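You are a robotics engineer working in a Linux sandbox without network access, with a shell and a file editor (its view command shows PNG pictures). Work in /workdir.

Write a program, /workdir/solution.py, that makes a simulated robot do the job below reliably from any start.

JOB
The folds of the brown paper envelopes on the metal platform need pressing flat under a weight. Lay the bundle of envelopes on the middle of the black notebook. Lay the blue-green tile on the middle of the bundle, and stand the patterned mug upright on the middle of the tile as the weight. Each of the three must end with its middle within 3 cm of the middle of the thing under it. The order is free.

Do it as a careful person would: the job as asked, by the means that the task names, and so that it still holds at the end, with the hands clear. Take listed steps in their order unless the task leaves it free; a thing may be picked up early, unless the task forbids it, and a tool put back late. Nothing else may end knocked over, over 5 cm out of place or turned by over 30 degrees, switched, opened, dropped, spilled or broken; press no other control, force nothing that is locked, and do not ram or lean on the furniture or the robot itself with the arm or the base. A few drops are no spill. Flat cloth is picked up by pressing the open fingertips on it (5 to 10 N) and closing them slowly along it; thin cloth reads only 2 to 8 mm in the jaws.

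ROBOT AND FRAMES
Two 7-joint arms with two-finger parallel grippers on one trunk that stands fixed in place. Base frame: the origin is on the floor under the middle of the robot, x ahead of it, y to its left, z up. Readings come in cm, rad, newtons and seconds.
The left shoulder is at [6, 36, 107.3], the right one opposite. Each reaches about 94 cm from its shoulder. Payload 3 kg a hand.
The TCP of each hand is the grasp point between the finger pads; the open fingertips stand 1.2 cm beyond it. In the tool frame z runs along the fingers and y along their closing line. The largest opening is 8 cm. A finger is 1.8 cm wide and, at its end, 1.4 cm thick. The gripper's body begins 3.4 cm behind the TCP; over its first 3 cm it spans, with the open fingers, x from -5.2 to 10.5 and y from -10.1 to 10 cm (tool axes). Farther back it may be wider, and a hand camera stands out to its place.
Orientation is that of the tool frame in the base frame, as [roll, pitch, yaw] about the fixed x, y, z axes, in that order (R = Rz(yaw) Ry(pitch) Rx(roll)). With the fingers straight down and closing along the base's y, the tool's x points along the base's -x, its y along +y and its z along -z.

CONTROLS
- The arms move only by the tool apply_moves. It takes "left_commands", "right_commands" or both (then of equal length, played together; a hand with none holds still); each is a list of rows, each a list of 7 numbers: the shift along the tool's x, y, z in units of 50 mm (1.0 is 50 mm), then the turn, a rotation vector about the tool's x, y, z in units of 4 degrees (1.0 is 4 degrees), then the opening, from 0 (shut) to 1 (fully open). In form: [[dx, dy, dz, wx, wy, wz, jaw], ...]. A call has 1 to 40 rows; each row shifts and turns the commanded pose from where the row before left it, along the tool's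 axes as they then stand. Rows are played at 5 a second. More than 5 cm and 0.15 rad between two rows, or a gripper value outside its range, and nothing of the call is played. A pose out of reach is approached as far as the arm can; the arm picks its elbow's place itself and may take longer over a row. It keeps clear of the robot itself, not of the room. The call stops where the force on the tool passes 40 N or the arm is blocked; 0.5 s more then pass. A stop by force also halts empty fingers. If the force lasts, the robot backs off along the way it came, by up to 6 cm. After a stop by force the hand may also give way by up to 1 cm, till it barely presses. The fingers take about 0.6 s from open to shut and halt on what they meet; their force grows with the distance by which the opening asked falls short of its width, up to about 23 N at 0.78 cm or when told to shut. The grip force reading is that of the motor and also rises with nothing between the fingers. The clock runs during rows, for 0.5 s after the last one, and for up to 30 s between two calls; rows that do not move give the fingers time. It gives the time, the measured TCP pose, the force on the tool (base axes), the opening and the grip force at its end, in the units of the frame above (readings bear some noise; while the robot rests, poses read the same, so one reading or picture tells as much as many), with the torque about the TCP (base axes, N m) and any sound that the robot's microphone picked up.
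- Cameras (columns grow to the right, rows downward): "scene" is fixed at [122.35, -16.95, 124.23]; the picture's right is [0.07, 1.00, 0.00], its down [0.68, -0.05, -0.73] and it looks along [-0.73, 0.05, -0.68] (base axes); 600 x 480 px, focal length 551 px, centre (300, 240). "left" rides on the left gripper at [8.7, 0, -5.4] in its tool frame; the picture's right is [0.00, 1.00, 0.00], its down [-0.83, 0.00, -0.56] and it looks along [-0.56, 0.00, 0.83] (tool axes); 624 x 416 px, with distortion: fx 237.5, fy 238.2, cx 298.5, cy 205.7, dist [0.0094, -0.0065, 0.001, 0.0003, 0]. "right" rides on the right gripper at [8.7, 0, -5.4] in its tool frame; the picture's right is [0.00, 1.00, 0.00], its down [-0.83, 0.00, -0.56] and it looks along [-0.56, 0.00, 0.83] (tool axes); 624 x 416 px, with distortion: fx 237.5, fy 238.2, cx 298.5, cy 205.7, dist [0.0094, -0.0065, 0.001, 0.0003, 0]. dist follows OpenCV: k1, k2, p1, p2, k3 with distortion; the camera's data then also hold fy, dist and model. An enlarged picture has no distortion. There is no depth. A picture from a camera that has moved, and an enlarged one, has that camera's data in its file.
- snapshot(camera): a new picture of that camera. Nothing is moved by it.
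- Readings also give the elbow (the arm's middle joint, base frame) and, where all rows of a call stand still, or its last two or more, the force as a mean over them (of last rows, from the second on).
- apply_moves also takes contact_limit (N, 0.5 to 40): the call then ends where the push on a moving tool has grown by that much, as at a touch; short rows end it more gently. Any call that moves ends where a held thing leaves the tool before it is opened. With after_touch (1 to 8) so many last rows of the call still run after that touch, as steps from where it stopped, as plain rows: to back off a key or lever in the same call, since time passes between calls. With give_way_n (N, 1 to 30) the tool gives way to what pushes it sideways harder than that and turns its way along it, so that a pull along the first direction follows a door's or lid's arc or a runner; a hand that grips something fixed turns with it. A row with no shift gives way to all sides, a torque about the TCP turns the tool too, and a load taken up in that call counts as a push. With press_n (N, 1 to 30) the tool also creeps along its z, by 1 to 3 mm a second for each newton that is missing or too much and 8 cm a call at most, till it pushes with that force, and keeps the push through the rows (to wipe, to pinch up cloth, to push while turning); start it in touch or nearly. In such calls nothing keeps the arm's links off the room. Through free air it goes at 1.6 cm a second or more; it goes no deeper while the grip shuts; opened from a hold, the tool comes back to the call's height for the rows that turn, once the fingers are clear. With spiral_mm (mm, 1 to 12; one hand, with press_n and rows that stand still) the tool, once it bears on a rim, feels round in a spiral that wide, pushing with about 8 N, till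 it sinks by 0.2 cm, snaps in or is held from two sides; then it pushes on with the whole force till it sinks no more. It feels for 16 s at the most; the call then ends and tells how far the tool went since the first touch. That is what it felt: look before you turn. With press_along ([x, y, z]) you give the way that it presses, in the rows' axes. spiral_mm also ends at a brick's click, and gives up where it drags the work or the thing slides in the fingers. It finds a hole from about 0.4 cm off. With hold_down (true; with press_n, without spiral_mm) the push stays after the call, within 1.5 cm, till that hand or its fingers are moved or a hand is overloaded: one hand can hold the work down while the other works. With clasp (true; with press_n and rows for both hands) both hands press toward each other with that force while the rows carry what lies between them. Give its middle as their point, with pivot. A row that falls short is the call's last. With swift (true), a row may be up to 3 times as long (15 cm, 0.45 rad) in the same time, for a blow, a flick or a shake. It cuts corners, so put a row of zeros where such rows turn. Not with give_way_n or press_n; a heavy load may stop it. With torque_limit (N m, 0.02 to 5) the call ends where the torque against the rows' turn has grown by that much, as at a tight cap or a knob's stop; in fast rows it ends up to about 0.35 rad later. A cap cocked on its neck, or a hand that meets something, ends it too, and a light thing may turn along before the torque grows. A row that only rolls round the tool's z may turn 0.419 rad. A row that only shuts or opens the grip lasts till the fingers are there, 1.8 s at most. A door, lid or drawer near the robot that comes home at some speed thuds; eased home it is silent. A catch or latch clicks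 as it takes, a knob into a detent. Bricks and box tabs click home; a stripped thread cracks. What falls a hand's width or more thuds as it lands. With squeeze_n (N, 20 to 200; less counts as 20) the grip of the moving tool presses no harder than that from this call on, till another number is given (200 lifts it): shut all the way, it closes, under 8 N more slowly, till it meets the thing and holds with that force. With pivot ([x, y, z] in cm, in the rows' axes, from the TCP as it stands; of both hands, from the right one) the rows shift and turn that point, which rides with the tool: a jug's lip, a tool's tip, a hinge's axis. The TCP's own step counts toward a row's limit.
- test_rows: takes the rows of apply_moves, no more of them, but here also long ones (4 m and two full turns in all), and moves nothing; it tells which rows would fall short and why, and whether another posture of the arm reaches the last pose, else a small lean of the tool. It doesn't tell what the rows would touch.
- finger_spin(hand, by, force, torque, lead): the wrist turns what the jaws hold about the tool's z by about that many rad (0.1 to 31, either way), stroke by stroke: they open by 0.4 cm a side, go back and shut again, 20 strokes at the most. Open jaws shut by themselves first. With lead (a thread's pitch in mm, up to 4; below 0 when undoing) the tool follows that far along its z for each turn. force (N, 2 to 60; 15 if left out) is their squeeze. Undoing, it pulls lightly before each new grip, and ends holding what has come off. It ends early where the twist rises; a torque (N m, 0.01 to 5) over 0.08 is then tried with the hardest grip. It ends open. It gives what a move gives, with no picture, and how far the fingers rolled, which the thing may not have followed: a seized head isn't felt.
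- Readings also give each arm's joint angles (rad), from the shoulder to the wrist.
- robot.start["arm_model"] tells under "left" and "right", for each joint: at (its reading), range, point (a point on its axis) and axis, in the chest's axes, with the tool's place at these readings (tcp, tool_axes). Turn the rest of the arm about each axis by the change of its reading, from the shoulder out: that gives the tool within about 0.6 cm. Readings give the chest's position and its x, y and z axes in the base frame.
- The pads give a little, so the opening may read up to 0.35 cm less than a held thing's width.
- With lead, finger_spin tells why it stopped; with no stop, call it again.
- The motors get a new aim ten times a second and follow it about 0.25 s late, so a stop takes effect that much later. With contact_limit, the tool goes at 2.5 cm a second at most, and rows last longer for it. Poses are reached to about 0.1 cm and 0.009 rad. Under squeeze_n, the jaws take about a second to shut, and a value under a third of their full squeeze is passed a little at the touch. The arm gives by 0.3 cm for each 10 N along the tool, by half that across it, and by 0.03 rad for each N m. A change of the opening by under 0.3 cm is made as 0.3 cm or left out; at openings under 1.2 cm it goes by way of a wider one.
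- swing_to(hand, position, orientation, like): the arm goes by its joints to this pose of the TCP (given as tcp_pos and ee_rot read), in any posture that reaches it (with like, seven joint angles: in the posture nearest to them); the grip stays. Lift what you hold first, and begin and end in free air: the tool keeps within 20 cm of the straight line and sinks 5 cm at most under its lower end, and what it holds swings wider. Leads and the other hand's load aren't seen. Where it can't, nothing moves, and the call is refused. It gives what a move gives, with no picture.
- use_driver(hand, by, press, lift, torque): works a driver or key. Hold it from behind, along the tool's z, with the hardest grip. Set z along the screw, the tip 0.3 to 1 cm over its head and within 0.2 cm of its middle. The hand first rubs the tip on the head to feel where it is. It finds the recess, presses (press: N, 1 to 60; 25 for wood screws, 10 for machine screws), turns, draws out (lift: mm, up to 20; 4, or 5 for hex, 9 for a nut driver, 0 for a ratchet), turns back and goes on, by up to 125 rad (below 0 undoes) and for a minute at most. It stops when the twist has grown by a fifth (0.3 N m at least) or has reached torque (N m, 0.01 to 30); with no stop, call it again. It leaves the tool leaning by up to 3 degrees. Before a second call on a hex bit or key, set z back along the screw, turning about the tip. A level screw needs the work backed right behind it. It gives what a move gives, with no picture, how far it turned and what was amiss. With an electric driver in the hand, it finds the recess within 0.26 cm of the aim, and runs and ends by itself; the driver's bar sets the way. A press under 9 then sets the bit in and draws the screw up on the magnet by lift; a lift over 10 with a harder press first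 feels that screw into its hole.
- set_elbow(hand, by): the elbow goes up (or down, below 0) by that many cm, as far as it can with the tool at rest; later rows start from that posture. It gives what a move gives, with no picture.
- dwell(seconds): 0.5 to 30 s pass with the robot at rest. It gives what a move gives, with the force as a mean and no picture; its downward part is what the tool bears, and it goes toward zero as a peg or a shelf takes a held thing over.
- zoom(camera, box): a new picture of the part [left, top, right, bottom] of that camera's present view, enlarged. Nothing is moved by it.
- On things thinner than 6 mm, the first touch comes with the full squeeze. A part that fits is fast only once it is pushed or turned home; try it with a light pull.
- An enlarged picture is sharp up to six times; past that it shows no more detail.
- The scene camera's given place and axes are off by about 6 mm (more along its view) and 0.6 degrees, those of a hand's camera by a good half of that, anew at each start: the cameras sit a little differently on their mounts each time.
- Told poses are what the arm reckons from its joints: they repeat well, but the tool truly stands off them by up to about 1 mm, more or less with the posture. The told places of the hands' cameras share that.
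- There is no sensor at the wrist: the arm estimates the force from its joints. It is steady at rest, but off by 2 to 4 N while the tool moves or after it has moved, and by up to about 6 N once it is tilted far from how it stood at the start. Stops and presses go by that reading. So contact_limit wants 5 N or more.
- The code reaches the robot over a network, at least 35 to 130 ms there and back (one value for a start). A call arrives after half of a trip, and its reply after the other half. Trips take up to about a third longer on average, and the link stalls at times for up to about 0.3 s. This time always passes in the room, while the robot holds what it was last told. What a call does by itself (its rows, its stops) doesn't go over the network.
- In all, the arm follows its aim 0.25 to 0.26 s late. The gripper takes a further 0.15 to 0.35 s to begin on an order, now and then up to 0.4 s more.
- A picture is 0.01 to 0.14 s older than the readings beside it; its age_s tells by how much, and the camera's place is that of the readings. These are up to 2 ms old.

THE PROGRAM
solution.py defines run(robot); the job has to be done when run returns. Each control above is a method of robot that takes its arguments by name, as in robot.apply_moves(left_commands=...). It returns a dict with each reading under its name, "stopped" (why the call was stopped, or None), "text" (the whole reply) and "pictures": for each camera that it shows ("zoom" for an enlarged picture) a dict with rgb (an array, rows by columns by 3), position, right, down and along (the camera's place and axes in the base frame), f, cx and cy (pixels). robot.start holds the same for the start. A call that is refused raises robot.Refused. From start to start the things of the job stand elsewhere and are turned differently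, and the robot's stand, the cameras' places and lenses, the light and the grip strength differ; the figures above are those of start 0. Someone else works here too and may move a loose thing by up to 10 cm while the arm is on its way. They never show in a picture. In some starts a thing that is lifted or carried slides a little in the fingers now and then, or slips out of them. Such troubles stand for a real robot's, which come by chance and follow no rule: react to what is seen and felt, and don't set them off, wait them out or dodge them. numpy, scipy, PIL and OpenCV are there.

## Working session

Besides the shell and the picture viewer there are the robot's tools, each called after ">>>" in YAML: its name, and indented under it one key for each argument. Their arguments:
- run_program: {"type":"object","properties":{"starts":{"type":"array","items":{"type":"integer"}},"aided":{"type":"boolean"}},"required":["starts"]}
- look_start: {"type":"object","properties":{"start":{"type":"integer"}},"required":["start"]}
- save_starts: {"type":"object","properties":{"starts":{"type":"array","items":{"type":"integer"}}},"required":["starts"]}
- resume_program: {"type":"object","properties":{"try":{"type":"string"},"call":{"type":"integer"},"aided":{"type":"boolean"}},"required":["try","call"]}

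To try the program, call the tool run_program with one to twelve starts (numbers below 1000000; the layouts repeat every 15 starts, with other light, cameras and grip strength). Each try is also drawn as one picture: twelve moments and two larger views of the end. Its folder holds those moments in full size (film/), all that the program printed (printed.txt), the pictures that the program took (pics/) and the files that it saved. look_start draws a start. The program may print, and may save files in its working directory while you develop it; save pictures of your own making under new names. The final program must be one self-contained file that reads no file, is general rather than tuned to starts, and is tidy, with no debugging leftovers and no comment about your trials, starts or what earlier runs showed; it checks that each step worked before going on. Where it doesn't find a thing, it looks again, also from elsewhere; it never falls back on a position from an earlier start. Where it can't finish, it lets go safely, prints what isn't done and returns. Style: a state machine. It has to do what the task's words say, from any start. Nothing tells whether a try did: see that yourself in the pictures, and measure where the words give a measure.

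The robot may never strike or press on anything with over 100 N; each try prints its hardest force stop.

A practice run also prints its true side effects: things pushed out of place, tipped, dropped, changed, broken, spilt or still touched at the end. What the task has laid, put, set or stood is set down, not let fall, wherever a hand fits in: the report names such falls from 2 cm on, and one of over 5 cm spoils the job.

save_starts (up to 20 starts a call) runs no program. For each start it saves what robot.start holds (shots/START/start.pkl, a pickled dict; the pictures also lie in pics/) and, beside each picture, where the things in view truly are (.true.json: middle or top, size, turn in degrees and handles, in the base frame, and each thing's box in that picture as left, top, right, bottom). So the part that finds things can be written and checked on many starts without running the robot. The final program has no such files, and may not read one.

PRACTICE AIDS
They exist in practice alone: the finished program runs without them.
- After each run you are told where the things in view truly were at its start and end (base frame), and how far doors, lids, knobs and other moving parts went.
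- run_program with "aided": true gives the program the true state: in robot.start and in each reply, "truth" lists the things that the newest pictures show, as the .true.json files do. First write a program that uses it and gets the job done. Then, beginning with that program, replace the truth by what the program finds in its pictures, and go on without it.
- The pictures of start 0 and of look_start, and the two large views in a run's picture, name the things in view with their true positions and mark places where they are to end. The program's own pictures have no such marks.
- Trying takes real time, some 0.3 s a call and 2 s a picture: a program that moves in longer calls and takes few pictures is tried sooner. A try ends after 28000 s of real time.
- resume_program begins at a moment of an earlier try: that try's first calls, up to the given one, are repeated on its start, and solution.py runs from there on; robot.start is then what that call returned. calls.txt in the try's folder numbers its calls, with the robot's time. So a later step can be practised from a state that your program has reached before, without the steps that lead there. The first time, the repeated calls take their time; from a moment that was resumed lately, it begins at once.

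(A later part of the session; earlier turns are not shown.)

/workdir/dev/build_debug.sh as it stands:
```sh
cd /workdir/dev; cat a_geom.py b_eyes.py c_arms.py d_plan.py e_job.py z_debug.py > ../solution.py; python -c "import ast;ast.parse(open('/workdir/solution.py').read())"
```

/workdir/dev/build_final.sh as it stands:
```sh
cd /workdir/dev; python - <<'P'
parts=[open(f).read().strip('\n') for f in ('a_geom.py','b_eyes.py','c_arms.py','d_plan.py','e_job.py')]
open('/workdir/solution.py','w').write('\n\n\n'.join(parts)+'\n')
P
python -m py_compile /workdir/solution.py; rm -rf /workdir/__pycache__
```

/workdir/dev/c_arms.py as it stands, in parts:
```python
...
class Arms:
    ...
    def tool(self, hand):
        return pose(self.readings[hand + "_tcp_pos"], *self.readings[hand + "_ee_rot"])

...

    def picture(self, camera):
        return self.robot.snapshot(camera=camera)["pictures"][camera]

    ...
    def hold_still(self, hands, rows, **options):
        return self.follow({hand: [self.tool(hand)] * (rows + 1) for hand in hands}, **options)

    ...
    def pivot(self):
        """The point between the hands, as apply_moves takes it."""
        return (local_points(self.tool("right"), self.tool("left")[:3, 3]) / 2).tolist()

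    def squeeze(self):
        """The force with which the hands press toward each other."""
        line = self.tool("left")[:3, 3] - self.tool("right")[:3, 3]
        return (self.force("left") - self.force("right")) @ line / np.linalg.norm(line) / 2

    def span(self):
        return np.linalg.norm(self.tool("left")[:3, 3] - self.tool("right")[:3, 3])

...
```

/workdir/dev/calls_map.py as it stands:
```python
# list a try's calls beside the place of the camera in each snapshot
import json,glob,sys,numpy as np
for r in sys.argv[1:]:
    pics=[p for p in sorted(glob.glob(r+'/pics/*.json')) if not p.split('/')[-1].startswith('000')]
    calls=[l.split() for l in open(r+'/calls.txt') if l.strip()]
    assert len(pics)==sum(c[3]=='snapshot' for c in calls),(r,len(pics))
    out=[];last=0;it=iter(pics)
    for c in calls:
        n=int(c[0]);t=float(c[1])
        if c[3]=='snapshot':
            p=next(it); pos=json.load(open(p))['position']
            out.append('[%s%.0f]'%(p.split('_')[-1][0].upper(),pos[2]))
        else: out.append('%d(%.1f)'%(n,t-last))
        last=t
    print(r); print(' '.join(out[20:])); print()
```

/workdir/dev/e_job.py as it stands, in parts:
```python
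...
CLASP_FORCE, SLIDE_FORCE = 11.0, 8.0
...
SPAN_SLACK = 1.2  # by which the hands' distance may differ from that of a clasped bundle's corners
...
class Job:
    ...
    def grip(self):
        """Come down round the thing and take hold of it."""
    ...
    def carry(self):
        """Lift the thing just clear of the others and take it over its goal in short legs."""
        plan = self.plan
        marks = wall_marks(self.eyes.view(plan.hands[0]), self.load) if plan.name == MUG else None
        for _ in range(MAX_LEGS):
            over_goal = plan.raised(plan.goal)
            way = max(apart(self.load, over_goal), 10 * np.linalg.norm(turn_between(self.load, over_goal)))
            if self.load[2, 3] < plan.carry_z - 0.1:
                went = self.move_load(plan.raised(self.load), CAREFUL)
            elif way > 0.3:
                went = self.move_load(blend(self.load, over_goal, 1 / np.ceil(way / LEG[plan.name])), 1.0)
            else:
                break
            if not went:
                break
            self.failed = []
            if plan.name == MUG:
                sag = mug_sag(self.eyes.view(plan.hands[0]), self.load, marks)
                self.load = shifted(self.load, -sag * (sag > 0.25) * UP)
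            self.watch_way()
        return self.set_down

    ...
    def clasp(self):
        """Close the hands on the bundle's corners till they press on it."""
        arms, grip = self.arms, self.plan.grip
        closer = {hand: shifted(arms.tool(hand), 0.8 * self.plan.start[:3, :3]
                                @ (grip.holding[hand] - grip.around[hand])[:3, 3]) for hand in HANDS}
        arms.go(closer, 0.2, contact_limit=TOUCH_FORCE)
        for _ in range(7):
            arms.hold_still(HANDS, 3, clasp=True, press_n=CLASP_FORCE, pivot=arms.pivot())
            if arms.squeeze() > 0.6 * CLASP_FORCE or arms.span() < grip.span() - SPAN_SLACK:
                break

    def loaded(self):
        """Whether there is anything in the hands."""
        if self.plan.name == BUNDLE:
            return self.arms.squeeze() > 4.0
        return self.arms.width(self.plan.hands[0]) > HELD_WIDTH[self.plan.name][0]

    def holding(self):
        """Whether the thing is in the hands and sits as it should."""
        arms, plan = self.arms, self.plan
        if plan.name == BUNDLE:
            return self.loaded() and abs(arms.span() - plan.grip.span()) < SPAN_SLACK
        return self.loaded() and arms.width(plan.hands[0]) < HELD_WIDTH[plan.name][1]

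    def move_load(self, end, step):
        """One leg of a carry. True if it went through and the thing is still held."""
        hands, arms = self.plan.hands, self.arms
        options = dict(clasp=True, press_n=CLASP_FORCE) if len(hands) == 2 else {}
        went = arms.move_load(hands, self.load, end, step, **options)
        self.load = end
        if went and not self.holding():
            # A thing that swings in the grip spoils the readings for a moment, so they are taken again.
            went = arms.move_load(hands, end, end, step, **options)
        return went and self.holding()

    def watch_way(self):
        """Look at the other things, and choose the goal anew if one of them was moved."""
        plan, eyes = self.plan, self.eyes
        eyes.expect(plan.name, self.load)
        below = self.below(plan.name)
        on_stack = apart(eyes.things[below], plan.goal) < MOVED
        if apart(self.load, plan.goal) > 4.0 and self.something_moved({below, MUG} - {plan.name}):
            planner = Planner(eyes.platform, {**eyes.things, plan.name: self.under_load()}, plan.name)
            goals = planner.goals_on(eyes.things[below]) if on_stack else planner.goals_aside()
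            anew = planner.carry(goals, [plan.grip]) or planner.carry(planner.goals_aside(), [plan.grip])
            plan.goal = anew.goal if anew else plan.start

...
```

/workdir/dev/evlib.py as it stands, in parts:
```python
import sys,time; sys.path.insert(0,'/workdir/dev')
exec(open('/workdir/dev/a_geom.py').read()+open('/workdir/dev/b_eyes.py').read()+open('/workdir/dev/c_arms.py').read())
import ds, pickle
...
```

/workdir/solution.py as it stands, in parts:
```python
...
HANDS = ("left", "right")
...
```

```bash
cd /workdir && cp -r dev/e_job.py dev/e_job_v1.txt && cp dev/c_arms.py dev/c_arms_v1.txt && python3 - <<'EOF'
import re
p='/workdir/dev/c_arms.py'; s=open(p).read()
old='''    def picture(self, camera):
'''
new='''    def lost_touch(self):
        """Whether the last call ended because what was held seemed to leave a hand."""
        return "left the tool" in (self.readings["stopped"] or "")

    def picture(self, camera):
'''
assert s.count(old)==1; open(p,'w').write(s.replace(old,new))

p='/workdir/dev/e_job.py'; s=open(p).read()
old=s[s.index('    def move_load(self, end, step):'):s.index('    def watch_way(self):')]
new='''    def move_load(self, end, step):
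        """One leg of a carry, or a part of it. True if nothing is in the way and the thing is still held."""
        hands, arms = self.plan.hands, self.arms
        in_hand = np.linalg.inv(arms.tool(hands[0])) @ self.load
        options = dict(clasp=True, press_n=CLASP_FORCE) if len(hands) == 2 else {}
        went = arms.move_load(hands, self.load, end, step, **options)
        unhindered = went or arms.lost_touch()
        self.load = end if went else arms.tool(hands[0]) @ in_hand
        if not (went and self.holding()):
            # A thing that swings or comes loose for a moment may still be there, so the grip is tried again.
            self.renew_grip()
        return unhindered and self.holding()

'''
s=s.replace(old,new)
old='''            arms.hold_still(HANDS, 3, clasp=True, press_n=CLASP_FORCE, pivot=arms.pivot())
            if arms.squeeze() > 0.6 * CLASP_FORCE or arms.span() < grip.span() - SPAN_SLACK:
                break
'''
new='''            self.renew_grip()
            if arms.squeeze() > 0.6 * CLASP_FORCE or arms.span() < grip.span() - SPAN_SLACK:
                break

    def renew_grip(self):
        """Press on the thing for a moment, so that the readings tell whether it is there."""
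        hands, arms = self.plan.hands, self.arms
        options = dict(clasp=True, press_n=CLASP_FORCE, pivot=arms.pivot()) if len(hands) == 2 else {}
        arms.hold_still(hands, 3, **options)
'''
assert s.count(old)==1; s=s.replace(old,new)
old='''            if not went:
                break
            self.failed = []
'''
new='''            if not went:
                print(f"The {plan.name}", "is set down early." if self.loaded() else "has slipped out.")
                break
            self.failed = []
'''
assert s.count(old)==1; s=s.replace(old,new)
open(p,'w').write(s)
EOF
bash dev/build_final.sh && diff dev/final_v1.py solution.py; for r in runs/029_* runs/030_*; do echo $r $(cat $r/printed.txt); done; bash dev/build_debug.sh
```

```text
711a712,715
>     def lost_touch(self):
>         """Whether the last call ended because what was held seemed to leave a hand."""
>         return "left the tool" in (self.readings["stopped"] or "")
> 
1220a1225
>                 print(f"The {plan.name}", "is set down early." if self.loaded() else "has slipped out.")
1397c1402
<             arms.hold_still(HANDS, 3, clasp=True, press_n=CLASP_FORCE, pivot=arms.pivot())
---
>             self.renew_grip()
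1400a1406,1411
>     def renew_grip(self):
>         """Press on the thing for a moment, so that the readings tell whether it is there."""
>         hands, arms = self.plan.hands, self.arms
>         options = dict(clasp=True, press_n=CLASP_FORCE, pivot=arms.pivot()) if len(hands) == 2 else {}
>         arms.hold_still(hands, 3, **options)
> 
1415c1426
<         """One leg of a carry. True if it went through and the thing is still held."""
---
>         """One leg of a carry, or a part of it. True if nothing is in the way and the thing is still held."""
1416a1428
>         in_hand = np.linalg.inv(arms.tool(hands[0])) @ self.load
1419,1423c1431,1436
<         self.load = end
<         if went and not self.holding():
<             # A thing that swings in the grip spoils the readings for a moment, so they are taken again.
<             went = arms.move_load(hands, end, end, step, **options)
<         return went and self.holding()
---
>         unhindered = went or arms.lost_touch()
>         self.load = end if went else arms.tool(hands[0]) @ in_hand
>         if not (went and self.holding()):
>             # A thing that swings or comes loose for a moment may still be there, so the grip is tried again.
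>             self.renew_grip()
>         return unhindered and self.holding()
runs/029_start1002 Done; offsets in cm: bundle 0.4, tile 0.2, mug 1.0
runs/029_start1003 Done; offsets in cm: bundle 0.6, tile 0.6, mug 1.1
runs/029_start1004 Done; offsets in cm: bundle 0.3, tile 0.6, mug 1.1
runs/029_start1005 Done; offsets in cm: bundle 0.2, tile 0.5, mug 1.3
runs/029_start1006 Done; offsets in cm: bundle 0.3, tile 0.5, mug 1.3
runs/029_start1007 Done; offsets in cm: bundle 0.2, tile 0.3, mug 1.2
runs/029_start1008 Done; offsets in cm: bundle 0.2, tile 0.2, mug 1.4
runs/029_start1009 Done; offsets in cm: bundle 0.4, tile 0.3, mug 1.1
runs/029_start1010 Done; offsets in cm: bundle 0.5, tile 0.5, mug 1.0
runs/029_start1011 Done; offsets in cm: bundle 0.4, tile 0.7, mug 1.2
runs/029_start1012 Done; offsets in cm: bundle 0.4, tile 0.2, mug 1.1
runs/029_start1013 Done; offsets in cm: bundle 0.7, tile 0.3, mug 1.0
runs/030_start1014 Done; offsets in cm: bundle 0.1, tile 0.2, mug 1.5
runs/030_start1015 Done; offsets in cm: bundle 0.2, tile 0.2, mug 1.0
runs/030_start1016 Done; offsets in cm: bundle 0.1, tile 0.1, mug 1.0
runs/030_start148577 Done; offsets in cm: bundle 0.1, tile 0.2, mug 1.3
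runs/030_start290344 Done; offsets in cm: bundle 0.3, tile 0.1, mug 1.1
runs/030_start385216 Done; offsets in cm: bundle 0.3, tile 0.4, mug 2.1
runs/030_start467893 Done; offsets in cm: bundle 0.6, tile 0.1, mug 1.2
runs/030_start552110 Done; offsets in cm: bundle 0.1, tile 0.2, mug 1.1
runs/030_start639458 Done; offsets in cm: bundle 0.5, tile 0.0, mug 1.0
runs/030_start73021 Done; offsets in cm: bundle 0.2, tile 0.4, mug 1.6
runs/030_start804732 Done; offsets in cm: bundle 0.4, tile 0.2, mug 1.2
runs/030_start977654 Done; offsets in cm: bundle 0.3, tile 1.2, mug 2.3
```

>>> run_program:
  starts: [1007,1012,1008,73021]

```text
start 1007: the program ran to its end; ended at 193 s after 151 calls; force stops 0; side effects: none; picture: runs/046_start1007/film.png
truly, at the start (base frame, cm): bundle of envelopes middle [61.1, -15.5, 57.5], turned 45.0 degrees; notebook middle [50.1, 4.9, 57.5], turned 45.0 degrees; glazed tile middle [70.8, -27.2, 57.2], turned 45.0 degrees; patterned mug middle [39.8, 19.8, 62.1], turned 127.0 degrees
truly, at the end (base frame, cm): bundle of envelopes middle [50.1, 5.0, 58.8], turned 24.0 degrees; notebook middle [50.2, 4.9, 57.5], turned 45.0 degrees; glazed tile middle [49.8, 5.0, 59.9], turned -7.0 degrees; patterned mug middle [48.9, 5.7, 65.6], turned 134.0 degrees
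Done; offsets in cm: bundle 0.1, tile 0.3, mug 1.4

start 1012: the program ran to its end; ended at 189 s after 153 calls; force stops 0; side effects: none; picture: runs/046_start1012/film.png
truly, at the start (base frame, cm): bundle of envelopes middle [57.7, -9.3, 57.5], turned 45.0 degrees; notebook middle [46.6, 8.5, 57.5], turned 45.0 degrees; glazed tile middle [66.9, -20.3, 57.2], turned 45.0 degrees; patterned mug middle [27.5, 19.0, 62.1], turned 127.0 degrees
truly, at the end (base frame, cm): bundle of envelopes middle [46.9, 8.3, 58.8], turned 44.0 degrees; notebook middle [46.6, 8.5, 57.5], turned 45.0 degrees; glazed tile middle [46.8, 8.4, 59.9], turned 44.0 degrees; patterned mug middle [46.3, 9.1, 65.6], turned 126.0 degrees
Done; offsets in cm: bundle 0.3, tile 0.1, mug 1.1

start 1008: the program ran to its end; ended at 236 s after 179 calls; force stops 0; side effects: none; picture: runs/046_start1008/film.png
truly, at the start (base frame, cm): bundle of envelopes middle [62.6, -5.4, 57.5], turned 45.0 degrees; notebook middle [49.4, 9.9, 57.5], turned 57.0 degrees; glazed tile middle [75.2, -21.9, 57.2], turned 45.0 degrees; patterned mug middle [31.1, 23.7, 62.1], turned 127.0 degrees
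truly, at the end (base frame, cm): bundle of envelopes middle [49.4, 9.9, 58.8], turned 47.0 degrees; notebook middle [49.4, 9.9, 57.5], turned 57.0 degrees; glazed tile middle [49.1, 10.2, 59.9], turned 46.0 degrees; patterned mug middle [48.2, 10.8, 65.6], turned 139.0 degrees
Done; offsets in cm: bundle 0.1, tile 0.3, mug 1.3

start 73021: the program ran to its end; ended at 229 s after 183 calls; force stops 0; side effects: none; picture: runs/046_start73021/film.png
truly, at the start (base frame, cm): bundle of envelopes middle [56.9, -7.6, 57.5], turned 45.0 degrees; notebook middle [46.6, 8.5, 57.5], turned 45.0 degrees; glazed tile middle [74.0, -24.7, 57.2], turned 45.0 degrees; patterned mug middle [35.9, 24.0, 62.1], turned 127.0 degrees
truly, at the end (base frame, cm): bundle of envelopes middle [46.6, 8.8, 58.8], turned 23.0 degrees; notebook middle [46.6, 8.5, 57.5], turned 45.0 degrees; glazed tile middle [46.5, 8.8, 59.9], turned 32.0 degrees; patterned mug middle [45.9, 9.6, 65.6], turned 123.0 degrees
Done; offsets in cm: bundle 0.3, tile 0.1, mug 1.2
```

```bash
cd /workdir && bash dev/build_final.sh && md5sum solution.py && for r in $(ls -d runs/* | tail -4); do echo "== $r"; grep -nE -B2 -A4 "left the tool" $r/trace.txt | cut -c1-230; done
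```

```text
e96634f4497c4d7783fedde28e1b6292  solution.py
== runs/046_start1007
== runs/046_start1008
== runs/046_start1012
== runs/046_start73021
43-      l [62.84, 0.69, 58.18] F[6.0, 13.8, 3.1] w2.46 | r [54.58, -22.31, 58.14] F[-4.7, -9.0, 1.7] w3.04 sq 12.5 span 24.44  
44-[grip] t=102 cpu=0.0 -> carry
45:      l [62.66, 0.68, 58.97] F[-0.8, 0.2, 0.5] w3.01 | r [54.35, -22.34, 59.0] F[1.8, -0.1, -1.0] w3.01 sq -0.3 span 24.47 stopped in row 4 (right hand): the held thing left the tool 
46-      l [62.81, 0.63, 58.99] F[4.9, 10.1, 0.2] w3.07 | r [54.39, -22.15, 58.96] F[-3.3, -9.6, 1.3] w3.07 sq 10.7 span 24.29  
47-    look13 n= m? rim 0.00@50 0.00@68
48-      l [62.88, 0.57, 60.94] F[5.6, 10.1, -0.8] w3.07 | r [54.35, -22.12, 60.75] F[-3.6, -10.6, -2.1] w3.07 sq 11.3 span 24.24  
49-    look14 n= m? rim 0.00@50 0.00@68
```

```bash
cd /workdir && bash dev/build_final.sh && cp solution.py dev/final_v2.py && md5sum solution.py && grep -nE "pickle|dprint|truth|open\(" solution.py; ls runs | sed -E 's/.*start//' | sort -n | uniq | tr '\n' ' '; ls shots | tr '\n' ' '; sed -n 40,75p runs/046_start73021/trace.txt | cut -c1-200
```

```text
e96634f4497c4d7783fedde28e1b6292  solution.py
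0 1 2 3 4 5 6 7 8 9 10 11 12 13 14 17 18 19 20 21 22 23 24 25 26 27 28 29 30 31 32 33 34 35 36 37 38 39 40 41 42 43 44 45 46 47 48 49 50 51 52 53 54 55 56 1002 1003 1004 1005 1006 1007 1008 1009 1010 1011 1012 1013 1014 1015 1016 73021 148577 290344 385216 467893 552110 639458 804732 977654 0 1 10 11 12 13 14 15 16 17 18 19 2 3 4 5 6 7 8 9       l [62.69, 1.53, 58.23] F[0.2, -0.9, 1.3] w3.04 | r [54.45, -23.35, 58.16] F[0.7, 0.2, 0.2] w2.94 sq -0.6 span 26.21 stopped in row 15 (right hand): TOUCH 
      l [62.68, 1.53, 58.23] F[0.2, -0.9, 1.3] w3.04 | r [54.45, -23.35, 58.16] F[0.6, 0.8, 0.3] w2.94 sq -0.9 span 26.21  
      l [62.71, 0.67, 58.23] F[-0.3, 0.2, 1.0] w3.04 | r [54.49, -22.54, 58.18] F[0.7, 1.3, 0.5] w2.94 sq -0.7 span 24.62  
      l [62.84, 0.69, 58.18] F[6.0, 13.8, 3.1] w2.46 | r [54.58, -22.31, 58.14] F[-4.7, -9.0, 1.7] w3.04 sq 12.5 span 24.44  
[grip] t=102 cpu=0.0 -> carry
      l [62.66, 0.68, 58.97] F[-0.8, 0.2, 0.5] w3.01 | r [54.35, -22.34, 59.0] F[1.8, -0.1, -1.0] w3.01 sq -0.3 span 24.47 stopped in row 4 (right hand): the held thing left the tool 
      l [62.81, 0.63, 58.99] F[4.9, 10.1, 0.2] w3.07 | r [54.39, -22.15, 58.96] F[-3.3, -9.6, 1.3] w3.07 sq 10.7 span 24.29  
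    look13 n= m? rim 0.00@50 0.00@68
      l [62.88, 0.57, 60.94] F[5.6, 10.1, -0.8] w3.07 | r [54.35, -22.12, 60.75] F[-3.6, -10.6, -2.1] w3.07 sq 11.3 span 24.24  
    look14 n= m? rim 0.00@50 0.00@68
      l [60.76, 5.11, 60.93] F[6.6, 9.4, -0.7] w3.07 | r [50.43, -16.94, 60.75] F[-5.8, -9.4, -2.6] w3.04 sq 11.1 span 24.35  
    look15 n= m? rim 0.00@48 0.00@61
      l [58.76, 9.42, 60.92] F[6.5, 7.9, -0.3] w3.07 | r [46.36, -11.5, 60.61] F[-4.5, -8.0, -1.4] w3.04 sq 9.6 span 24.32  
    look16 n= m? rim 0.00@46 0.00@54
      l [56.67, 13.76, 60.97] F[8.6, 7.4, -0.3] w3.07 | r [42.63, -6.1, 60.68] F[-6.3, -8.4, -2.2] w3.04 sq 10.8 span 24.32  
    look17 n= m? rim 0.00@44 0.00@47
      l [54.43, 18.0, 61.02] F[9.2, 6.2, 0.2] w3.07 | r [38.79, -0.6, 60.69] F[-5.8, -5.6, -1.1] w3.04 sq 9.4 span 24.30  
[carry] t=115 cpu=1.4 -> set_down
      l [54.46, 18.03, 60.43] F[1.5, 0.7, -0.3] w3.01 | r [38.74, -0.57, 60.23] F[1.9, 1.0, 1.3] w3.01 sq -0.3 span 24.35 stopped in row 6 (right hand): TOUCH 
      l [54.34, 17.87, 58.34] F[0.6, -0.5, 0.2] w3.01 | r [38.84, -0.63, 58.17] F[2.8, 1.0, 1.3] w2.98 sq -1.3 span 24.14 stopped in row 17 (right hand): TOUCH 
[set_down] t=121 cpu=0.0 -> release
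[release] t=122 cpu=0.0 -> withdraw
[withdraw] t=127 cpu=0.0 -> survey
    look18 n(46.5 8.5 56.8 y-45 t0) b(46.5 8.6 58.1 y22 t0) t(73.5 -24.7 56.8 y45 t0) m= rim 0.85@33 0.40@38 handle 4.6/0.6
[survey] t=132 cpu=0.5 -> choose
[choose] t=132 cpu=0.4 -> approach tile ('right',) carry goal(46.5 8.6 59.5 y32 t0) score 7.1 (73.5 -24.7 58.1 y-135 t0)
    look19 t(73.8 -24.8 56.8 y45 t0) m= rim 0.85@44 0.33@16
    look20 t(73.9 -24.8 56.8 y45 t0) m= rim 0.85@44 0.14@7
    look21 t(73.9 -24.7 56.8 y45 t0) m= rim 0.85@44 0.00@77
    look22 t(73.9 -24.7 56.8 y45 t0) m= rim 0.84@44 0.00@77
[approach] t=145 cpu=0.9 -> grip
      r [73.88, -24.81, 59.59] F[1.4, 0.2, 0.8] w8.00   
      r [73.91, -24.71, 59.41] F[1.2, 0.3, 0.2] w8.00   
      r [73.84, -24.69, 58.07] F[1.5, 2.6, -0.3] w8.00  stopped in row 11 (right hand): TOUCH 
      r [73.91, -24.77, 58.08] F[2.3, 2.9, -0.6] w8.00   
      r [73.99, -24.68, 58.09] F[-0.5, 2.0, 1.6] w7.46   
```

>>> run_program:
  starts: [2001,2002,2003,2004,2005,2006,2007,2008,2009,2010,2011,2012]

```text
start 2001: the program ran to its end; ended at 195 s after 153 calls; force stops 1, the hardest at 40 N; side effects: none; picture: runs/047_start2001/film.png
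truly, at the start (base frame, cm): bundle of envelopes middle [63.0, -9.4, 57.5], turned 45.0 degrees; notebook middle [49.8, 2.7, 57.5], turned 42.0 degrees; glazed tile middle [75.7, -24.2, 57.2], turned 45.0 degrees; patterned mug middle [34.8, 17.9, 62.1], turned 127.0 degrees
truly, at the end (base frame, cm): bundle of envelopes middle [49.8, 2.8, 58.8], turned 42.0 degrees; notebook middle [49.8, 2.7, 57.5], turned 42.0 degrees; glazed tile middle [49.9, 3.1, 59.9], turned 41.0 degrees; patterned mug middle [49.1, 3.9, 65.6], turned 121.0 degrees
Done; offsets in cm: bundle 0.4, tile 0.2, mug 1.2

start 2002: the program ran to its end; ended at 199 s after 152 calls; force stops 0; side effects: none; picture: runs/047_start2002/film.png
truly, at the start (base frame, cm): bundle of envelopes middle [57.7, -9.3, 57.5], turned 45.0 degrees; notebook middle [46.6, 8.5, 57.5], turned 45.0 degrees; glazed tile middle [66.9, -20.3, 57.2], turned 45.0 degrees; patterned mug middle [27.5, 19.0, 62.1], turned 127.0 degrees; hop-up platform middle [51.6, -1.4, 28.4], turned -59.0 degrees
truly, at the end (base frame, cm): bundle of envelopes middle [46.7, 8.5, 58.8], turned 44.0 degrees; notebook middle [46.6, 8.5, 57.5], turned 45.0 degrees; glazed tile middle [46.5, 8.3, 59.9], turned 44.0 degrees; patterned mug middle [45.9, 9.0, 65.6], turned 123.0 degrees
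Done; offsets in cm: bundle 0.1, tile 0.3, mug 1.0

start 2003: the program ran to its end; ended at 208 s after 161 calls; force stops 0; side effects: none; picture: runs/047_start2003/film.png
truly, at the start (base frame, cm): bundle of envelopes middle [61.0, -7.3, 57.5], turned 45.0 degrees; notebook middle [43.2, 2.2, 57.5], turned -142.0 degrees; glazed tile middle [73.3, -23.7, 57.2], turned 45.0 degrees; patterned mug middle [38.1, 25.1, 62.1], turned 127.0 degrees; hop-up platform middle [51.6, -1.4, 28.4], turned -60.0 degrees
truly, at the end (base frame, cm): bundle of envelopes middle [42.9, 2.1, 58.8], turned 18.0 degrees; notebook middle [43.2, 2.2, 57.5], turned -142.0 degrees; glazed tile middle [43.0, 2.1, 59.9], turned 16.0 degrees; patterned mug middle [42.4, 2.7, 65.6], turned 139.0 degrees
Done; offsets in cm: bundle 0.3, tile 0.2, mug 1.2

start 2004: the program ran to its end; ended at 184 s after 150 calls; force stops 0; side effects: none; picture: runs/047_start2004/film.png
truly, at the start (base frame, cm): bundle of envelopes middle [60.5, -8.2, 57.5], turned 45.0 degrees; notebook middle [44.9, 4.4, 57.5], turned 165.0 degrees; glazed tile middle [70.4, -23.1, 57.2], turned 45.0 degrees; patterned mug middle [29.2, 18.2, 62.1], turned 127.0 degrees
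truly, at the end (base frame, cm): bundle of envelopes middle [48.9, -3.2, 58.8], turned 43.0 degrees; notebook middle [49.5, -2.8, 57.5], turned 165.0 degrees; glazed tile middle [48.9, -3.1, 59.9], turned 43.0 degrees; patterned mug middle [47.8, -2.4, 65.6], turned 133.0 degrees
Done; offsets in cm: bundle 0.7, tile 0.3, mug 1.1

start 2005: the program ran to its end; ended at 233 s after 193 calls; force stops 0; side effects: none; picture: runs/047_start2005/film.png
truly, at the start (base frame, cm): bundle of envelopes middle [63.0, -6.9, 57.5], turned 45.0 degrees; notebook middle [48.8, 12.6, 57.5], turned -27.0 degrees; glazed tile middle [71.0, -27.5, 57.2], turned 45.0 degrees; patterned mug middle [32.9, 23.1, 62.1], turned 127.0 degrees
truly, at the end (base frame, cm): bundle of envelopes middle [48.8, 12.9, 58.8], turned 43.0 degrees; notebook middle [48.8, 12.6, 57.5], turned -27.0 degrees; glazed tile middle [48.8, 12.7, 59.9], turned 53.0 degrees; patterned mug middle [47.8, 13.2, 65.6], turned 131.0 degrees
The tile has slipped out.
Done; offsets in cm: bundle 0.1, tile 0.2, mug 1.2

start 2006: the program ran to its end; ended at 215 s after 168 calls; force stops 0; side effects: none; picture: runs/047_start2006/film.png
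truly, at the start (base frame, cm): bundle of envelopes middle [58.5, 4.2, 57.5], turned 45.0 degrees; notebook middle [48.5, 19.3, 57.5], turned -48.0 degrees; glazed tile middle [70.6, -14.0, 57.2], turned 45.0 degrees; patterned mug middle [28.6, 23.8, 62.1], turned 127.0 degrees
truly, at the end (base frame, cm): bundle of envelopes middle [48.3, 19.4, 58.8], turned 42.0 degrees; notebook middle [48.5, 19.3, 57.5], turned -48.0 degrees; glazed tile middle [48.3, 19.4, 59.9], turned 41.0 degrees; patterned mug middle [47.4, 20.2, 65.6], turned 122.0 degrees
Done; offsets in cm: bundle 0.2, tile 0.2, mug 1.2

start 2007: the program ran to its end; ended at 220 s after 170 calls; force stops 0; side effects: none; picture: runs/047_start2007/film.png
truly, at the start (base frame, cm): bundle of envelopes middle [61.5, -12.8, 57.5], turned 45.0 degrees; notebook middle [50.1, 4.9, 57.5], turned 45.0 degrees; glazed tile middle [74.3, -26.9, 57.2], turned 45.0 degrees; patterned mug middle [36.4, 17.4, 62.1], turned 127.0 degrees
truly, at the end (base frame, cm): bundle of envelopes middle [50.2, 5.0, 58.8], turned 44.0 degrees; notebook middle [50.1, 4.9, 57.5], turned 45.0 degrees; glazed tile middle [50.0, 5.0, 59.9], turned 44.0 degrees; patterned mug middle [49.2, 5.6, 65.6], turned 124.0 degrees
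Done; offsets in cm: bundle 0.1, tile 0.2, mug 1.1

start 2008: the program ran to its end; ended at 214 s after 166 calls; force stops 0; side effects: none; picture: runs/047_start2008/film.png
truly, at the start (base frame, cm): bundle of envelopes middle [58.0, -11.1, 57.5], turned 45.0 degrees; notebook middle [45.3, 16.9, 57.5], turned -60.0 degrees; glazed tile middle [67.0, -23.5, 57.2], turned 45.0 degrees; patterned mug middle [25.8, 23.2, 62.1], turned 127.0 degrees
truly, at the end (base frame, cm): bundle of envelopes middle [45.0, 16.7, 58.8], turned 48.0 degrees; notebook middle [45.3, 16.9, 57.5], turned -60.0 degrees; glazed tile middle [44.8, 16.5, 59.9], turned 46.0 degrees; patterned mug middle [44.2, 17.3, 65.6], turned 128.0 degrees
Done; offsets in cm: bundle 0.4, tile 0.1, mug 1.2

start 2009: the program ran to its end; ended at 257 s after 196 calls; force stops 0; side effects: none; picture: runs/047_start2009/film.png
truly, at the start (base frame, cm): bundle of envelopes middle [62.2, -5.4, 57.5], turned 45.0 degrees; notebook middle [44.2, 4.9, 57.5], turned 144.0 degrees; glazed tile middle [67.1, -23.9, 57.2], turned 45.0 degrees; patterned mug middle [30.4, 15.8, 62.1], turned 127.0 degrees
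truly, at the end (base frame, cm): bundle of envelopes middle [43.9, 5.4, 58.8], turned 41.0 degrees; notebook middle [44.2, 4.9, 57.5], turned 144.0 degrees; glazed tile middle [43.9, 5.4, 59.9], turned 22.0 degrees; patterned mug middle [43.1, 6.2, 65.6], turned 140.0 degrees
The tile has slipped out.
Done; offsets in cm: bundle 0.4, tile 0.1, mug 1.4

start 2010: the program ran to its end; ended at 191 s after 156 calls; force stops 0; side effects: none; picture: runs/047_start2010/film.png
truly, at the start (base frame, cm): bundle of envelopes middle [64.3, -8.5, 57.5], turned 45.0 degrees; notebook middle [53.7, 8.5, 57.5], turned 45.0 degrees; glazed tile middle [78.7, -24.9, 57.2], turned 45.0 degrees; patterned mug middle [40.1, 21.9, 62.1], turned 127.0 degrees
truly, at the end (base frame, cm): bundle of envelopes middle [53.7, 8.2, 58.8], turned 44.0 degrees; notebook middle [53.6, 8.5, 57.5], turned 45.0 degrees; glazed tile middle [54.0, 8.1, 59.9], turned 44.0 degrees; patterned mug middle [53.3, 8.7, 65.6], turned 123.0 degrees
Done; offsets in cm: bundle 0.3, tile 0.3, mug 1.1

start 2011: the program ran to its end; ended at 263 s after 210 calls; force stops 0; side effects: site mug tipped; picture: runs/047_start2011/film.png
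truly, at the start (base frame, cm): bundle of envelopes middle [56.9, -7.7, 57.5], turned 45.0 degrees; notebook middle [46.6, 8.4, 57.5], turned 45.0 degrees; glazed tile middle [74.0, -24.7, 57.2], turned 45.0 degrees; patterned mug middle [35.9, 23.9, 62.1], turned 127.0 degrees
truly, at the end (base frame, cm): bundle of envelopes middle [46.6, 9.1, 58.8], turned 24.0 degrees; notebook middle [46.6, 8.4, 57.5], turned 45.0 degrees; glazed tile middle [46.6, 9.2, 59.9], turned 2.0 degrees; patterned mug middle [40.7, 26.5, 59.9], turned 168.0 degrees
The tile has slipped out.
The mug has slipped out.
Stopped: not found: mug. Not seen in place: mug.

start 2012: the program ran to its end; ended at 187 s after 151 calls; force stops 0; side effects: none; picture: runs/047_start2012/film.png
truly, at the start (base frame, cm): bundle of envelopes middle [61.1, -15.5, 57.5], turned 45.0 degrees; notebook middle [50.1, 4.9, 57.5], turned 45.0 degrees; glazed tile middle [70.8, -27.2, 57.2], turned 45.0 degrees; patterned mug middle [39.8, 19.8, 62.1], turned 127.0 degrees
truly, at the end (base frame, cm): bundle of envelopes middle [50.2, 5.0, 58.8], turned 25.0 degrees; notebook middle [50.1, 4.9, 57.5], turned 45.0 degrees; glazed tile middle [50.1, 5.0, 59.9], turned -5.0 degrees; patterned mug middle [49.3, 5.8, 65.6], turned 125.0 degrees
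Done; offsets in cm: bundle 0.2, tile 0.1, mug 1.4
```

View /workdir/runs/047_start2011/film.png

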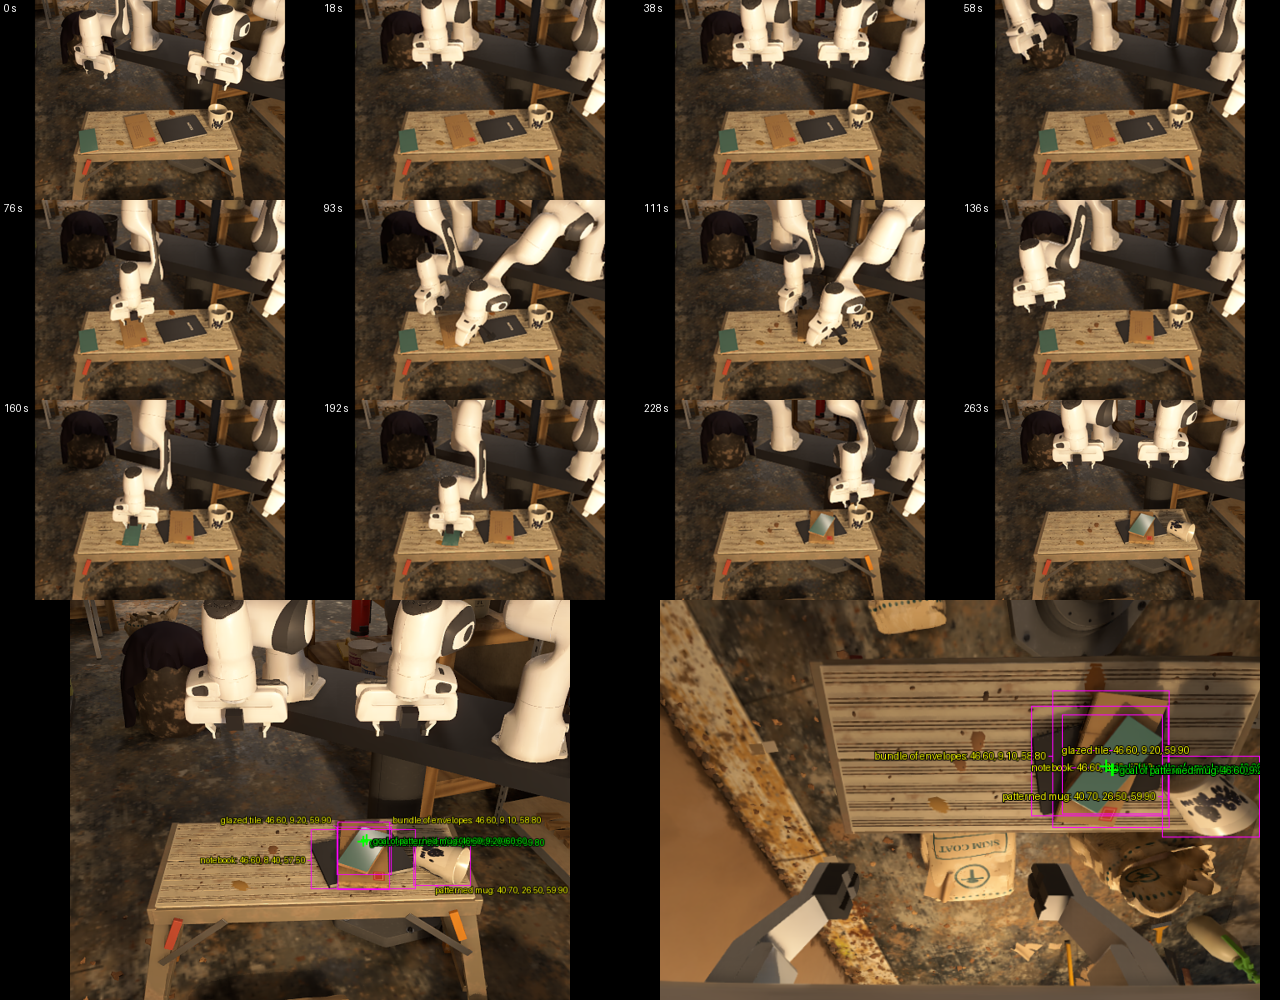

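```bash
cd /workdir && python3 dev/calls_map.py runs/047_start2011 runs/047_start2001 | cut -c1-2600; sed -n 1,228p solution.py
```

```text
runs/047_start2011
21(0.8) 22(4.7) 23(1.3) 24(1.4) 25(1.6) 26(5.1) [L97] [R97] 29(3.8) 30(5.3) [L87] [R91] 33(5.4) 34(5.0) 35(3.2) [L91] [R81] 38(2.0) [L91] [R72] 41(1.3) [L91] [R68] 44(0.9) [L91] [R68] 47(1.4) 48(2.5) 49(1.0) 50(2.4) 51(1.2) 52(1.4) 53(1.5) 54(4.8) [L97] [R97] 57(5.0) [L80] [R80] 60(2.3) [L70] [R70] 63(1.6) [L66] [R66] 66(1.0) [L66] [R66] 69(1.3) 70(0.8) 71(3.9) 72(0.8) 73(1.4) 74(1.2) 75(2.4) [L65] [R65] 78(2.0) [L65] [R65] 81(2.0) [L65] [R65] 84(2.1) [L65] [R65] 87(2.0) 88(3.7) 89(1.5) 90(1.4) 91(1.4) 92(1.6) 93(4.9) [L97] [R97] 96(5.6) 97(2.3) [L91] [R81] 100(2.2) [L91] [R71] 103(1.4) [L91] [R67] 106(1.0) [L91] [R67] 109(1.4) 110(0.8) 111(3.2) 112(0.7) 113(2.0) 114(2.4) [L91] [R68] 117(2.6) [L91] [R68] 120(2.5) [L91] [R68] 123(1.5) 124(1.2) 125(2.0) 126(1.1) 127(1.4) 128(1.4) 129(4.8) [L97] [R97] 132(6.3) 133(1.8) [L91] [R81] 136(2.2) [L91] [R71] 139(1.4) [L91] [R67] 142(1.0) [L91] [R67] 145(1.2) 146(0.8) 147(3.3) 148(0.8) 149(2.0) 150(2.3) [L91] [R68] 153(2.4) [L91] [R68] 156(2.4) [L91] [R68] 159(2.4) 160(3.4) 161(1.8) 162(1.4) 163(1.4) 164(1.3) 165(4.8) [L97] [R97] 168(5.5) 169(3.6) [L91] [R81] 172(1.0) [L91] [R80] 175(1.4) [L91] [R76] 178(1.0) [L91] [R76] 181(1.2) 182(0.7) 183(6.0) 184(2.0) [R70] 186(2.6) [R75] [L91] [R75] 190(1.2) 191(1.2) 192(2.0) 193(1.4) 194(1.4) 195(0.7) 196(4.8) [L97] [R97] 199(1.6) [L93] [R93] 202(2.1) [L92] [R92] 205(2.0) [L100] [R100] 208(1.7) [L97] [R97]

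runs/047_start2001
21(1.0) 22(5.4) 23(1.2) 24(1.4) 25(1.6) 26(4.4) [L97] [R97] 29(3.3) 30(5.6) [L87] [R91] 33(5.8) 34(4.5) [L80] [R80] 37(2.3) [L70] [R70] 40(2.2) [L66] [R66] 43(1.1) [L66] [R66] 46(1.3) 47(0.8) 48(3.8) 49(0.7) 50(1.2) 51(1.0) 52(1.2) 53(1.7) [L65] [R65] 56(2.0) [L65] [R65] 59(2.0) [L65] [R65] 62(2.2) 63(3.3) 64(1.4) 65(1.1) 66(1.4) 67(1.6) 68(4.6) [L97] [R97] 71(5.4) 72(2.0) [L91] [R80] 75(2.2) [L91] [R70] 78(1.6) [L91] [R66] 81(1.0) [L91] [R65] 84(1.2) 85(0.8) 86(3.5) 87(0.7) 88(2.0) 89(2.4) [L91] [R66] 92(2.7) [L91] [R66] 95(2.8) [L91] [R66] 98(2.8) [L91] [R66] 101(2.8) 102(3.3) 103(1.8) 104(1.2) 105(1.4) 106(1.3) 107(4.5) [L97] [R97] 110(3.4) 111(5.7) [L81] [R91] 114(1.0) [L80] [R91] 117(1.3) [L76] [R91] 120(1.0) [L76] [R91] 123(1.3) 124(0.8) 125(6.0) 126(2.2) [L70] 128(2.6) [L75] [L75] [R91] 132(1.7) [L75] [L75] [R91] 136(1.7) [L75] [L75] [R91] 140(1.7) [L75] [L75] [R91] 144(1.7) [L75] 146(3.2) 147(2.0) 148(1.2) 149(1.4) 150(1.0) 151(6.0) [L97] [R97]

"""Stack the envelope bundle, the tile and the mug on the notebook.

The bundle is wider than the jaws, so both hands carry it by two opposite
corners. The tile is gripped across its width and the mug by its rim. Every
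step is chosen from what the cameras show, so a step that failed is redone.

Lengths are in cm and angles in rad. A pose is a 4 x 4 matrix in the base
frame. A thing's own frame lies in the middle of its underside, with x along
its length (for the mug: toward its handle).
"""
import contextlib
import itertools
from dataclasses import dataclass, field

import cv2
import numpy as np
from scipy import ndimage, optimize
from scipy.spatial.transform import Rotation

NOTEBOOK, BUNDLE, TILE, MUG, PLATFORM = "notebook", "bundle", "tile", "mug", "platform"
STACK = (NOTEBOOK, BUNDLE, TILE, MUG)
SIZE = {NOTEBOOK: (21.0, 15.5, 1.3), BUNDLE: (22.4, 11.4, 1.4), TILE: (15.0, 7.5, 0.8),
        MUG: (8.6, 8.6, 10.5), PLATFORM: (71.0, 30.0, 0.0)}
MUG_RADIUS, MUG_FOOT_RADIUS, HANDLE_REACH, HANDLE_WIDTH = 4.3, 3.3, 8.2, 1.4

HANDS = ("left", "right")
SIDE = {"left": 1, "right": -1}
SHOULDER = {hand: np.array([6.0, 36.0 * SIDE[hand], 107.3]) for hand in HANDS}
ARM_SPAN, WRIST_BACK, WRIST_OFFSET = 71.9, 20.7, 8.8
JAW_MAX, TIP, FINGER_HALF_WIDTH = 8.0, 1.2, 0.9
UP = np.array([0.0, 0.0, 1.0])


# ---------------------------------------------------------------- geometry

def wrap(angle, period=2 * np.pi):
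    return (angle + period / 2) % period - period / 2


def pose(position=(0, 0, 0), roll=0.0, pitch=0.0, yaw=0.0):
    matrix = np.eye(4)
    matrix[:3, :3] = Rotation.from_euler("xyz", [roll, pitch, yaw]).as_matrix()
    matrix[:3, 3] = position
    return matrix


def tool_down(position, heading, lean=0.0, roll=0.0):
    """Fingers down, the camera toward `heading`, the wrist leaning that way by `lean`."""
    return pose(position, np.pi + roll, lean, heading)


def shifted(matrix, shift):
    moved = matrix.copy()
    moved[:3, 3] += shift
    return moved


def angles_of(matrix):
    return Rotation.from_matrix(matrix[:3, :3]).as_euler("xyz")


def yaw_of(matrix):
    return np.arctan2(matrix[1, 0], matrix[0, 0])


def carry_points(matrix, points):
    return np.asarray(points, float) @ matrix[:3, :3].T + matrix[:3, 3]


def local_points(matrix, points):
    return (np.asarray(points, float) - matrix[:3, 3]) @ matrix[:3, :3]


def turn_between(start, end):
    """The turn from one pose to another, as a rotation vector in the first one's axes."""
    return Rotation.from_matrix(start[:3, :3].T @ end[:3, :3]).as_rotvec()


def blend(start, end, share):
    matrix = shifted(start, share * (end[:3, 3] - start[:3, 3]))
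    matrix[:3, :3] = start[:3, :3] @ Rotation.from_rotvec(share * turn_between(start, end)).as_matrix()
    return matrix


def apart(first, second):
    """Level distance between two poses."""
    return float(np.hypot(*(first[:2, 3] - second[:2, 3])))


def lattice(xs, ys, zs):
    return np.array(list(itertools.product(xs, ys, zs)), float)


def circle(radius, z, count=24):
    angles = np.arange(count) * 2 * np.pi / count
    return np.stack([radius * np.cos(angles), radius * np.sin(angles), np.full(count, z)], 1)


def corners(name, z=0.0, inset=0.0):
    """Corners of a flat thing in its own frame, counter-clockwise."""
    half = np.array(SIZE[name][:2]) / 2 - inset
    return np.array([[sx * half[0], sy * half[1], z] for sx, sy in ((1, 1), (-1, 1), (-1, -1), (1, -1))])


def footprint(name, inset=0.0):
    return circle(MUG_FOOT_RADIUS - inset, 0.0, 12) if name == MUG else corners(name, 0.0, inset)


def handle_points():
    return lattice(np.linspace(MUG_RADIUS, HANDLE_REACH, 4), (-HANDLE_WIDTH / 2, HANDLE_WIDTH / 2), (2.5, 9.5))


def body_points(name):
    """Points along the lower outline of a thing, in its own frame."""
    if name == MUG:
        return np.vstack([circle(MUG_FOOT_RADIUS + 0.3, 0.0), circle(MUG_RADIUS, 3.0), handle_points()])
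    ends = corners(name)
    return np.vstack([np.linspace(a, b, 12, endpoint=False) for a, b in zip(ends, np.roll(ends, -1, 0))])


def box_distance(points, half_length, half_width):
    """Signed level distance from a rectangle round the origin."""
    dx, dy = np.abs(points[..., 0]) - half_length, np.abs(points[..., 1]) - half_width
    return np.hypot(np.maximum(dx, 0), np.maximum(dy, 0)) + np.minimum(np.maximum(dx, dy), 0)


def clearance(points, things):
    """Least level distance from the things, of those points that are low enough to meet them."""
    least = np.inf
    for name, place in things.items():
        length, width, height = SIZE[name]
        own = local_points(place, points)
        own = own[own[:, 2] < (height + 1.0 if name == MUG else height - 0.05)]
        if not len(own):
            continue
        if name == MUG:
            handle = box_distance(own - [HANDLE_REACH / 2, 0, 0], HANDLE_REACH / 2, HANDLE_WIDTH)
            distance = np.minimum(np.hypot(own[:, 0], own[:, 1]) - MUG_RADIUS, handle) - 0.5
        else:
            distance = box_distance(own, length / 2, width / 2)
        least = min(least, float(distance.min()))
    return least


def overlap(name, place, under, under_place):
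    """The level polygon in which one thing lies over another; empty if it does not, or only seems to graze it."""
    upper = carry_points(place, footprint(name, 1.2 if name == MUG else 0.5))[:, :2].astype(np.float32)
    lower = carry_points(under_place, footprint(under))[:, :2].astype(np.float32)
    area, polygon = cv2.intersectConvexConvex(upper, lower)
    return polygon.reshape(-1, 2).astype(float) if area > 0 else np.zeros((0, 2))


def at_rest(name, x, y, yaw, things, platform_z, weight_at=(0, 0)):
    """The pose in which a thing rests at (x, y, yaw) on the platform and the things below it.

    Shifting its weight off its middle gives the other ways in which it may rest if it is about to tip.
    """
    level = pose((x, y, platform_z), yaw=yaw)
    props = [carry_points(level, footprint(name))]
    for under in STACK[:STACK.index(name)]:
        if under in things:
            spots = overlap(name, level, under, things[under])
            normal, top = things[under][:3, 2], carry_points(things[under], [0, 0, SIZE[under][2]])
            props.append(np.column_stack([spots, top[2] - (spots - top[:2]) @ normal[:2] / normal[2]]))
    props = local_points(level, np.vstack(props))
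    if props[:, 2].max() < 0.1:
        return level
    planes = np.column_stack([np.ones(len(props)), props[:, :2]])
    lowest = optimize.linprog([1, *weight_at], A_ub=-planes, b_ub=-props[:, 2], bounds=(None, None))
    height, slope_x, slope_y = lowest.x
    return level @ pose((0, 0, height), roll=np.arctan(slope_y), pitch=-np.arctan(slope_x))


def finger_points(opening, side):
    """Points on one finger in the tool frame; it thickens toward the gripper's body."""
    return np.array([[x, side * (opening / 2 + share * (1.4 + 0.35 * (TIP - z))), z]
                     for x in (-FINGER_HALF_WIDTH, 0, FINGER_HALF_WIDTH)
                     for share in (0, 0.5, 1) for z in (TIP, 0.6, 0.0, -1.0, -2.2, -3.4)])


GRIPPER_BODY = lattice(np.linspace(-3.2, 3.2, 5), np.linspace(-10.2, 10.2, 13), (-3.4, -7.0, -10.0))
GRIPPER_CAMERA = lattice(np.linspace(-5.3, 10.7, 10), (-2.2, 0, 2.2), (-3.4, -7.5))


def hand_points(opening):
    return np.vstack([finger_points(opening, 1), finger_points(opening, -1), GRIPPER_BODY, GRIPPER_CAMERA])


def easy_heading(hand, position):
    """The tool's heading at which the last wrist joint is in the middle of its range."""
    out = position - SHOULDER[hand]
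    return np.arctan2(out[1], out[0]) + np.pi - SIDE[hand] * np.pi / 4


def reach_margin(hand, tool):
    """About how many cm a tool pose lies inside the arm's range."""
    to_shoulder = SHOULDER[hand] - (tool[:3, 3] - WRIST_BACK * tool[:3, 2])
    along = to_shoulder @ tool[:3, 2]
    across = np.linalg.norm(to_shoulder - along * tool[:3, 2])
    stretch = ARM_SPAN - np.hypot(across - WRIST_OFFSET, along)
    twist = np.radians(145) - abs(wrap(yaw_of(tool) - easy_heading(hand, tool[:3, 3])))
    crowding = np.hypot(*to_shoulder[:2]) - 22.0
    return min(stretch, 10 * twist, crowding)


# ---------------------------------------------------------------- seeing

MOVED = 1.8  # a thing that is seen farther than this from its last place has been moved
NEAR_SLACK, FAR_SLACK = 2.5, 5.0  # how far a flat thing's colour can mislead from low down, and from afar
TIPPINGS = ((0, 0), (0, 1.2), (0, -1.2), (1.2, 0), (-1.2, 0))  # shifts of weight that tip a thing each way
# The mug's shape: its rim, and its handle as a row of rounded pieces that may point in any bearing.
RIM_RADIUS = 4.05
BEARINGS = np.radians(np.arange(0, 360, 5))
BALL = np.vstack([circle(np.cos(a), np.sin(a), 12) for a in np.radians([-90, -60, -30, 0, 30, 60, 90])])
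HANDLE_LINE = np.array([[4.6, 0, 8.6], [6.6, 0, 8.6], [7.5, 0, 7.8], [7.65, 0, 6.0],
                        [7.55, 0, 3.8], [6.7, 0, 2.9], [4.6, 0, 2.1]])
HANDLE_PIECES = np.array([np.vstack([start + 0.52 * BALL, end + 0.52 * BALL])
                          for start, end in zip(HANDLE_LINE, HANDLE_LINE[1:])])
MUG_BODY = np.vstack([circle(MUG_RADIUS - 0.5, 0.0), circle(MUG_RADIUS, SIZE[MUG][2])])
MUG_WALL = np.array([circle(np.interp(z, (0, SIZE[MUG][2]), (MUG_FOOT_RADIUS + 0.2, MUG_RADIUS)), z, 180)
                     for z in np.arange(2.0, SIZE[MUG][2] + 0.6, 0.08)])
WRIST = lattice(np.linspace(-7, 7, 4), np.linspace(-7, 7, 4), (-10, -17, -24, -31))
PAD_BACK, PAD_END = -0.53, 1.03  # a finger pad's ends along the tool's z
EDGE_SPREAD = 0.07  # by how much a finger's outline looks larger than it is
# The heights between which a flat thing shows its colour.
COLOURED = {NOTEBOOK: (0.8, 1.2), BUNDLE: (0.2, 1.2), TILE: (0.8, 0.8)}
```

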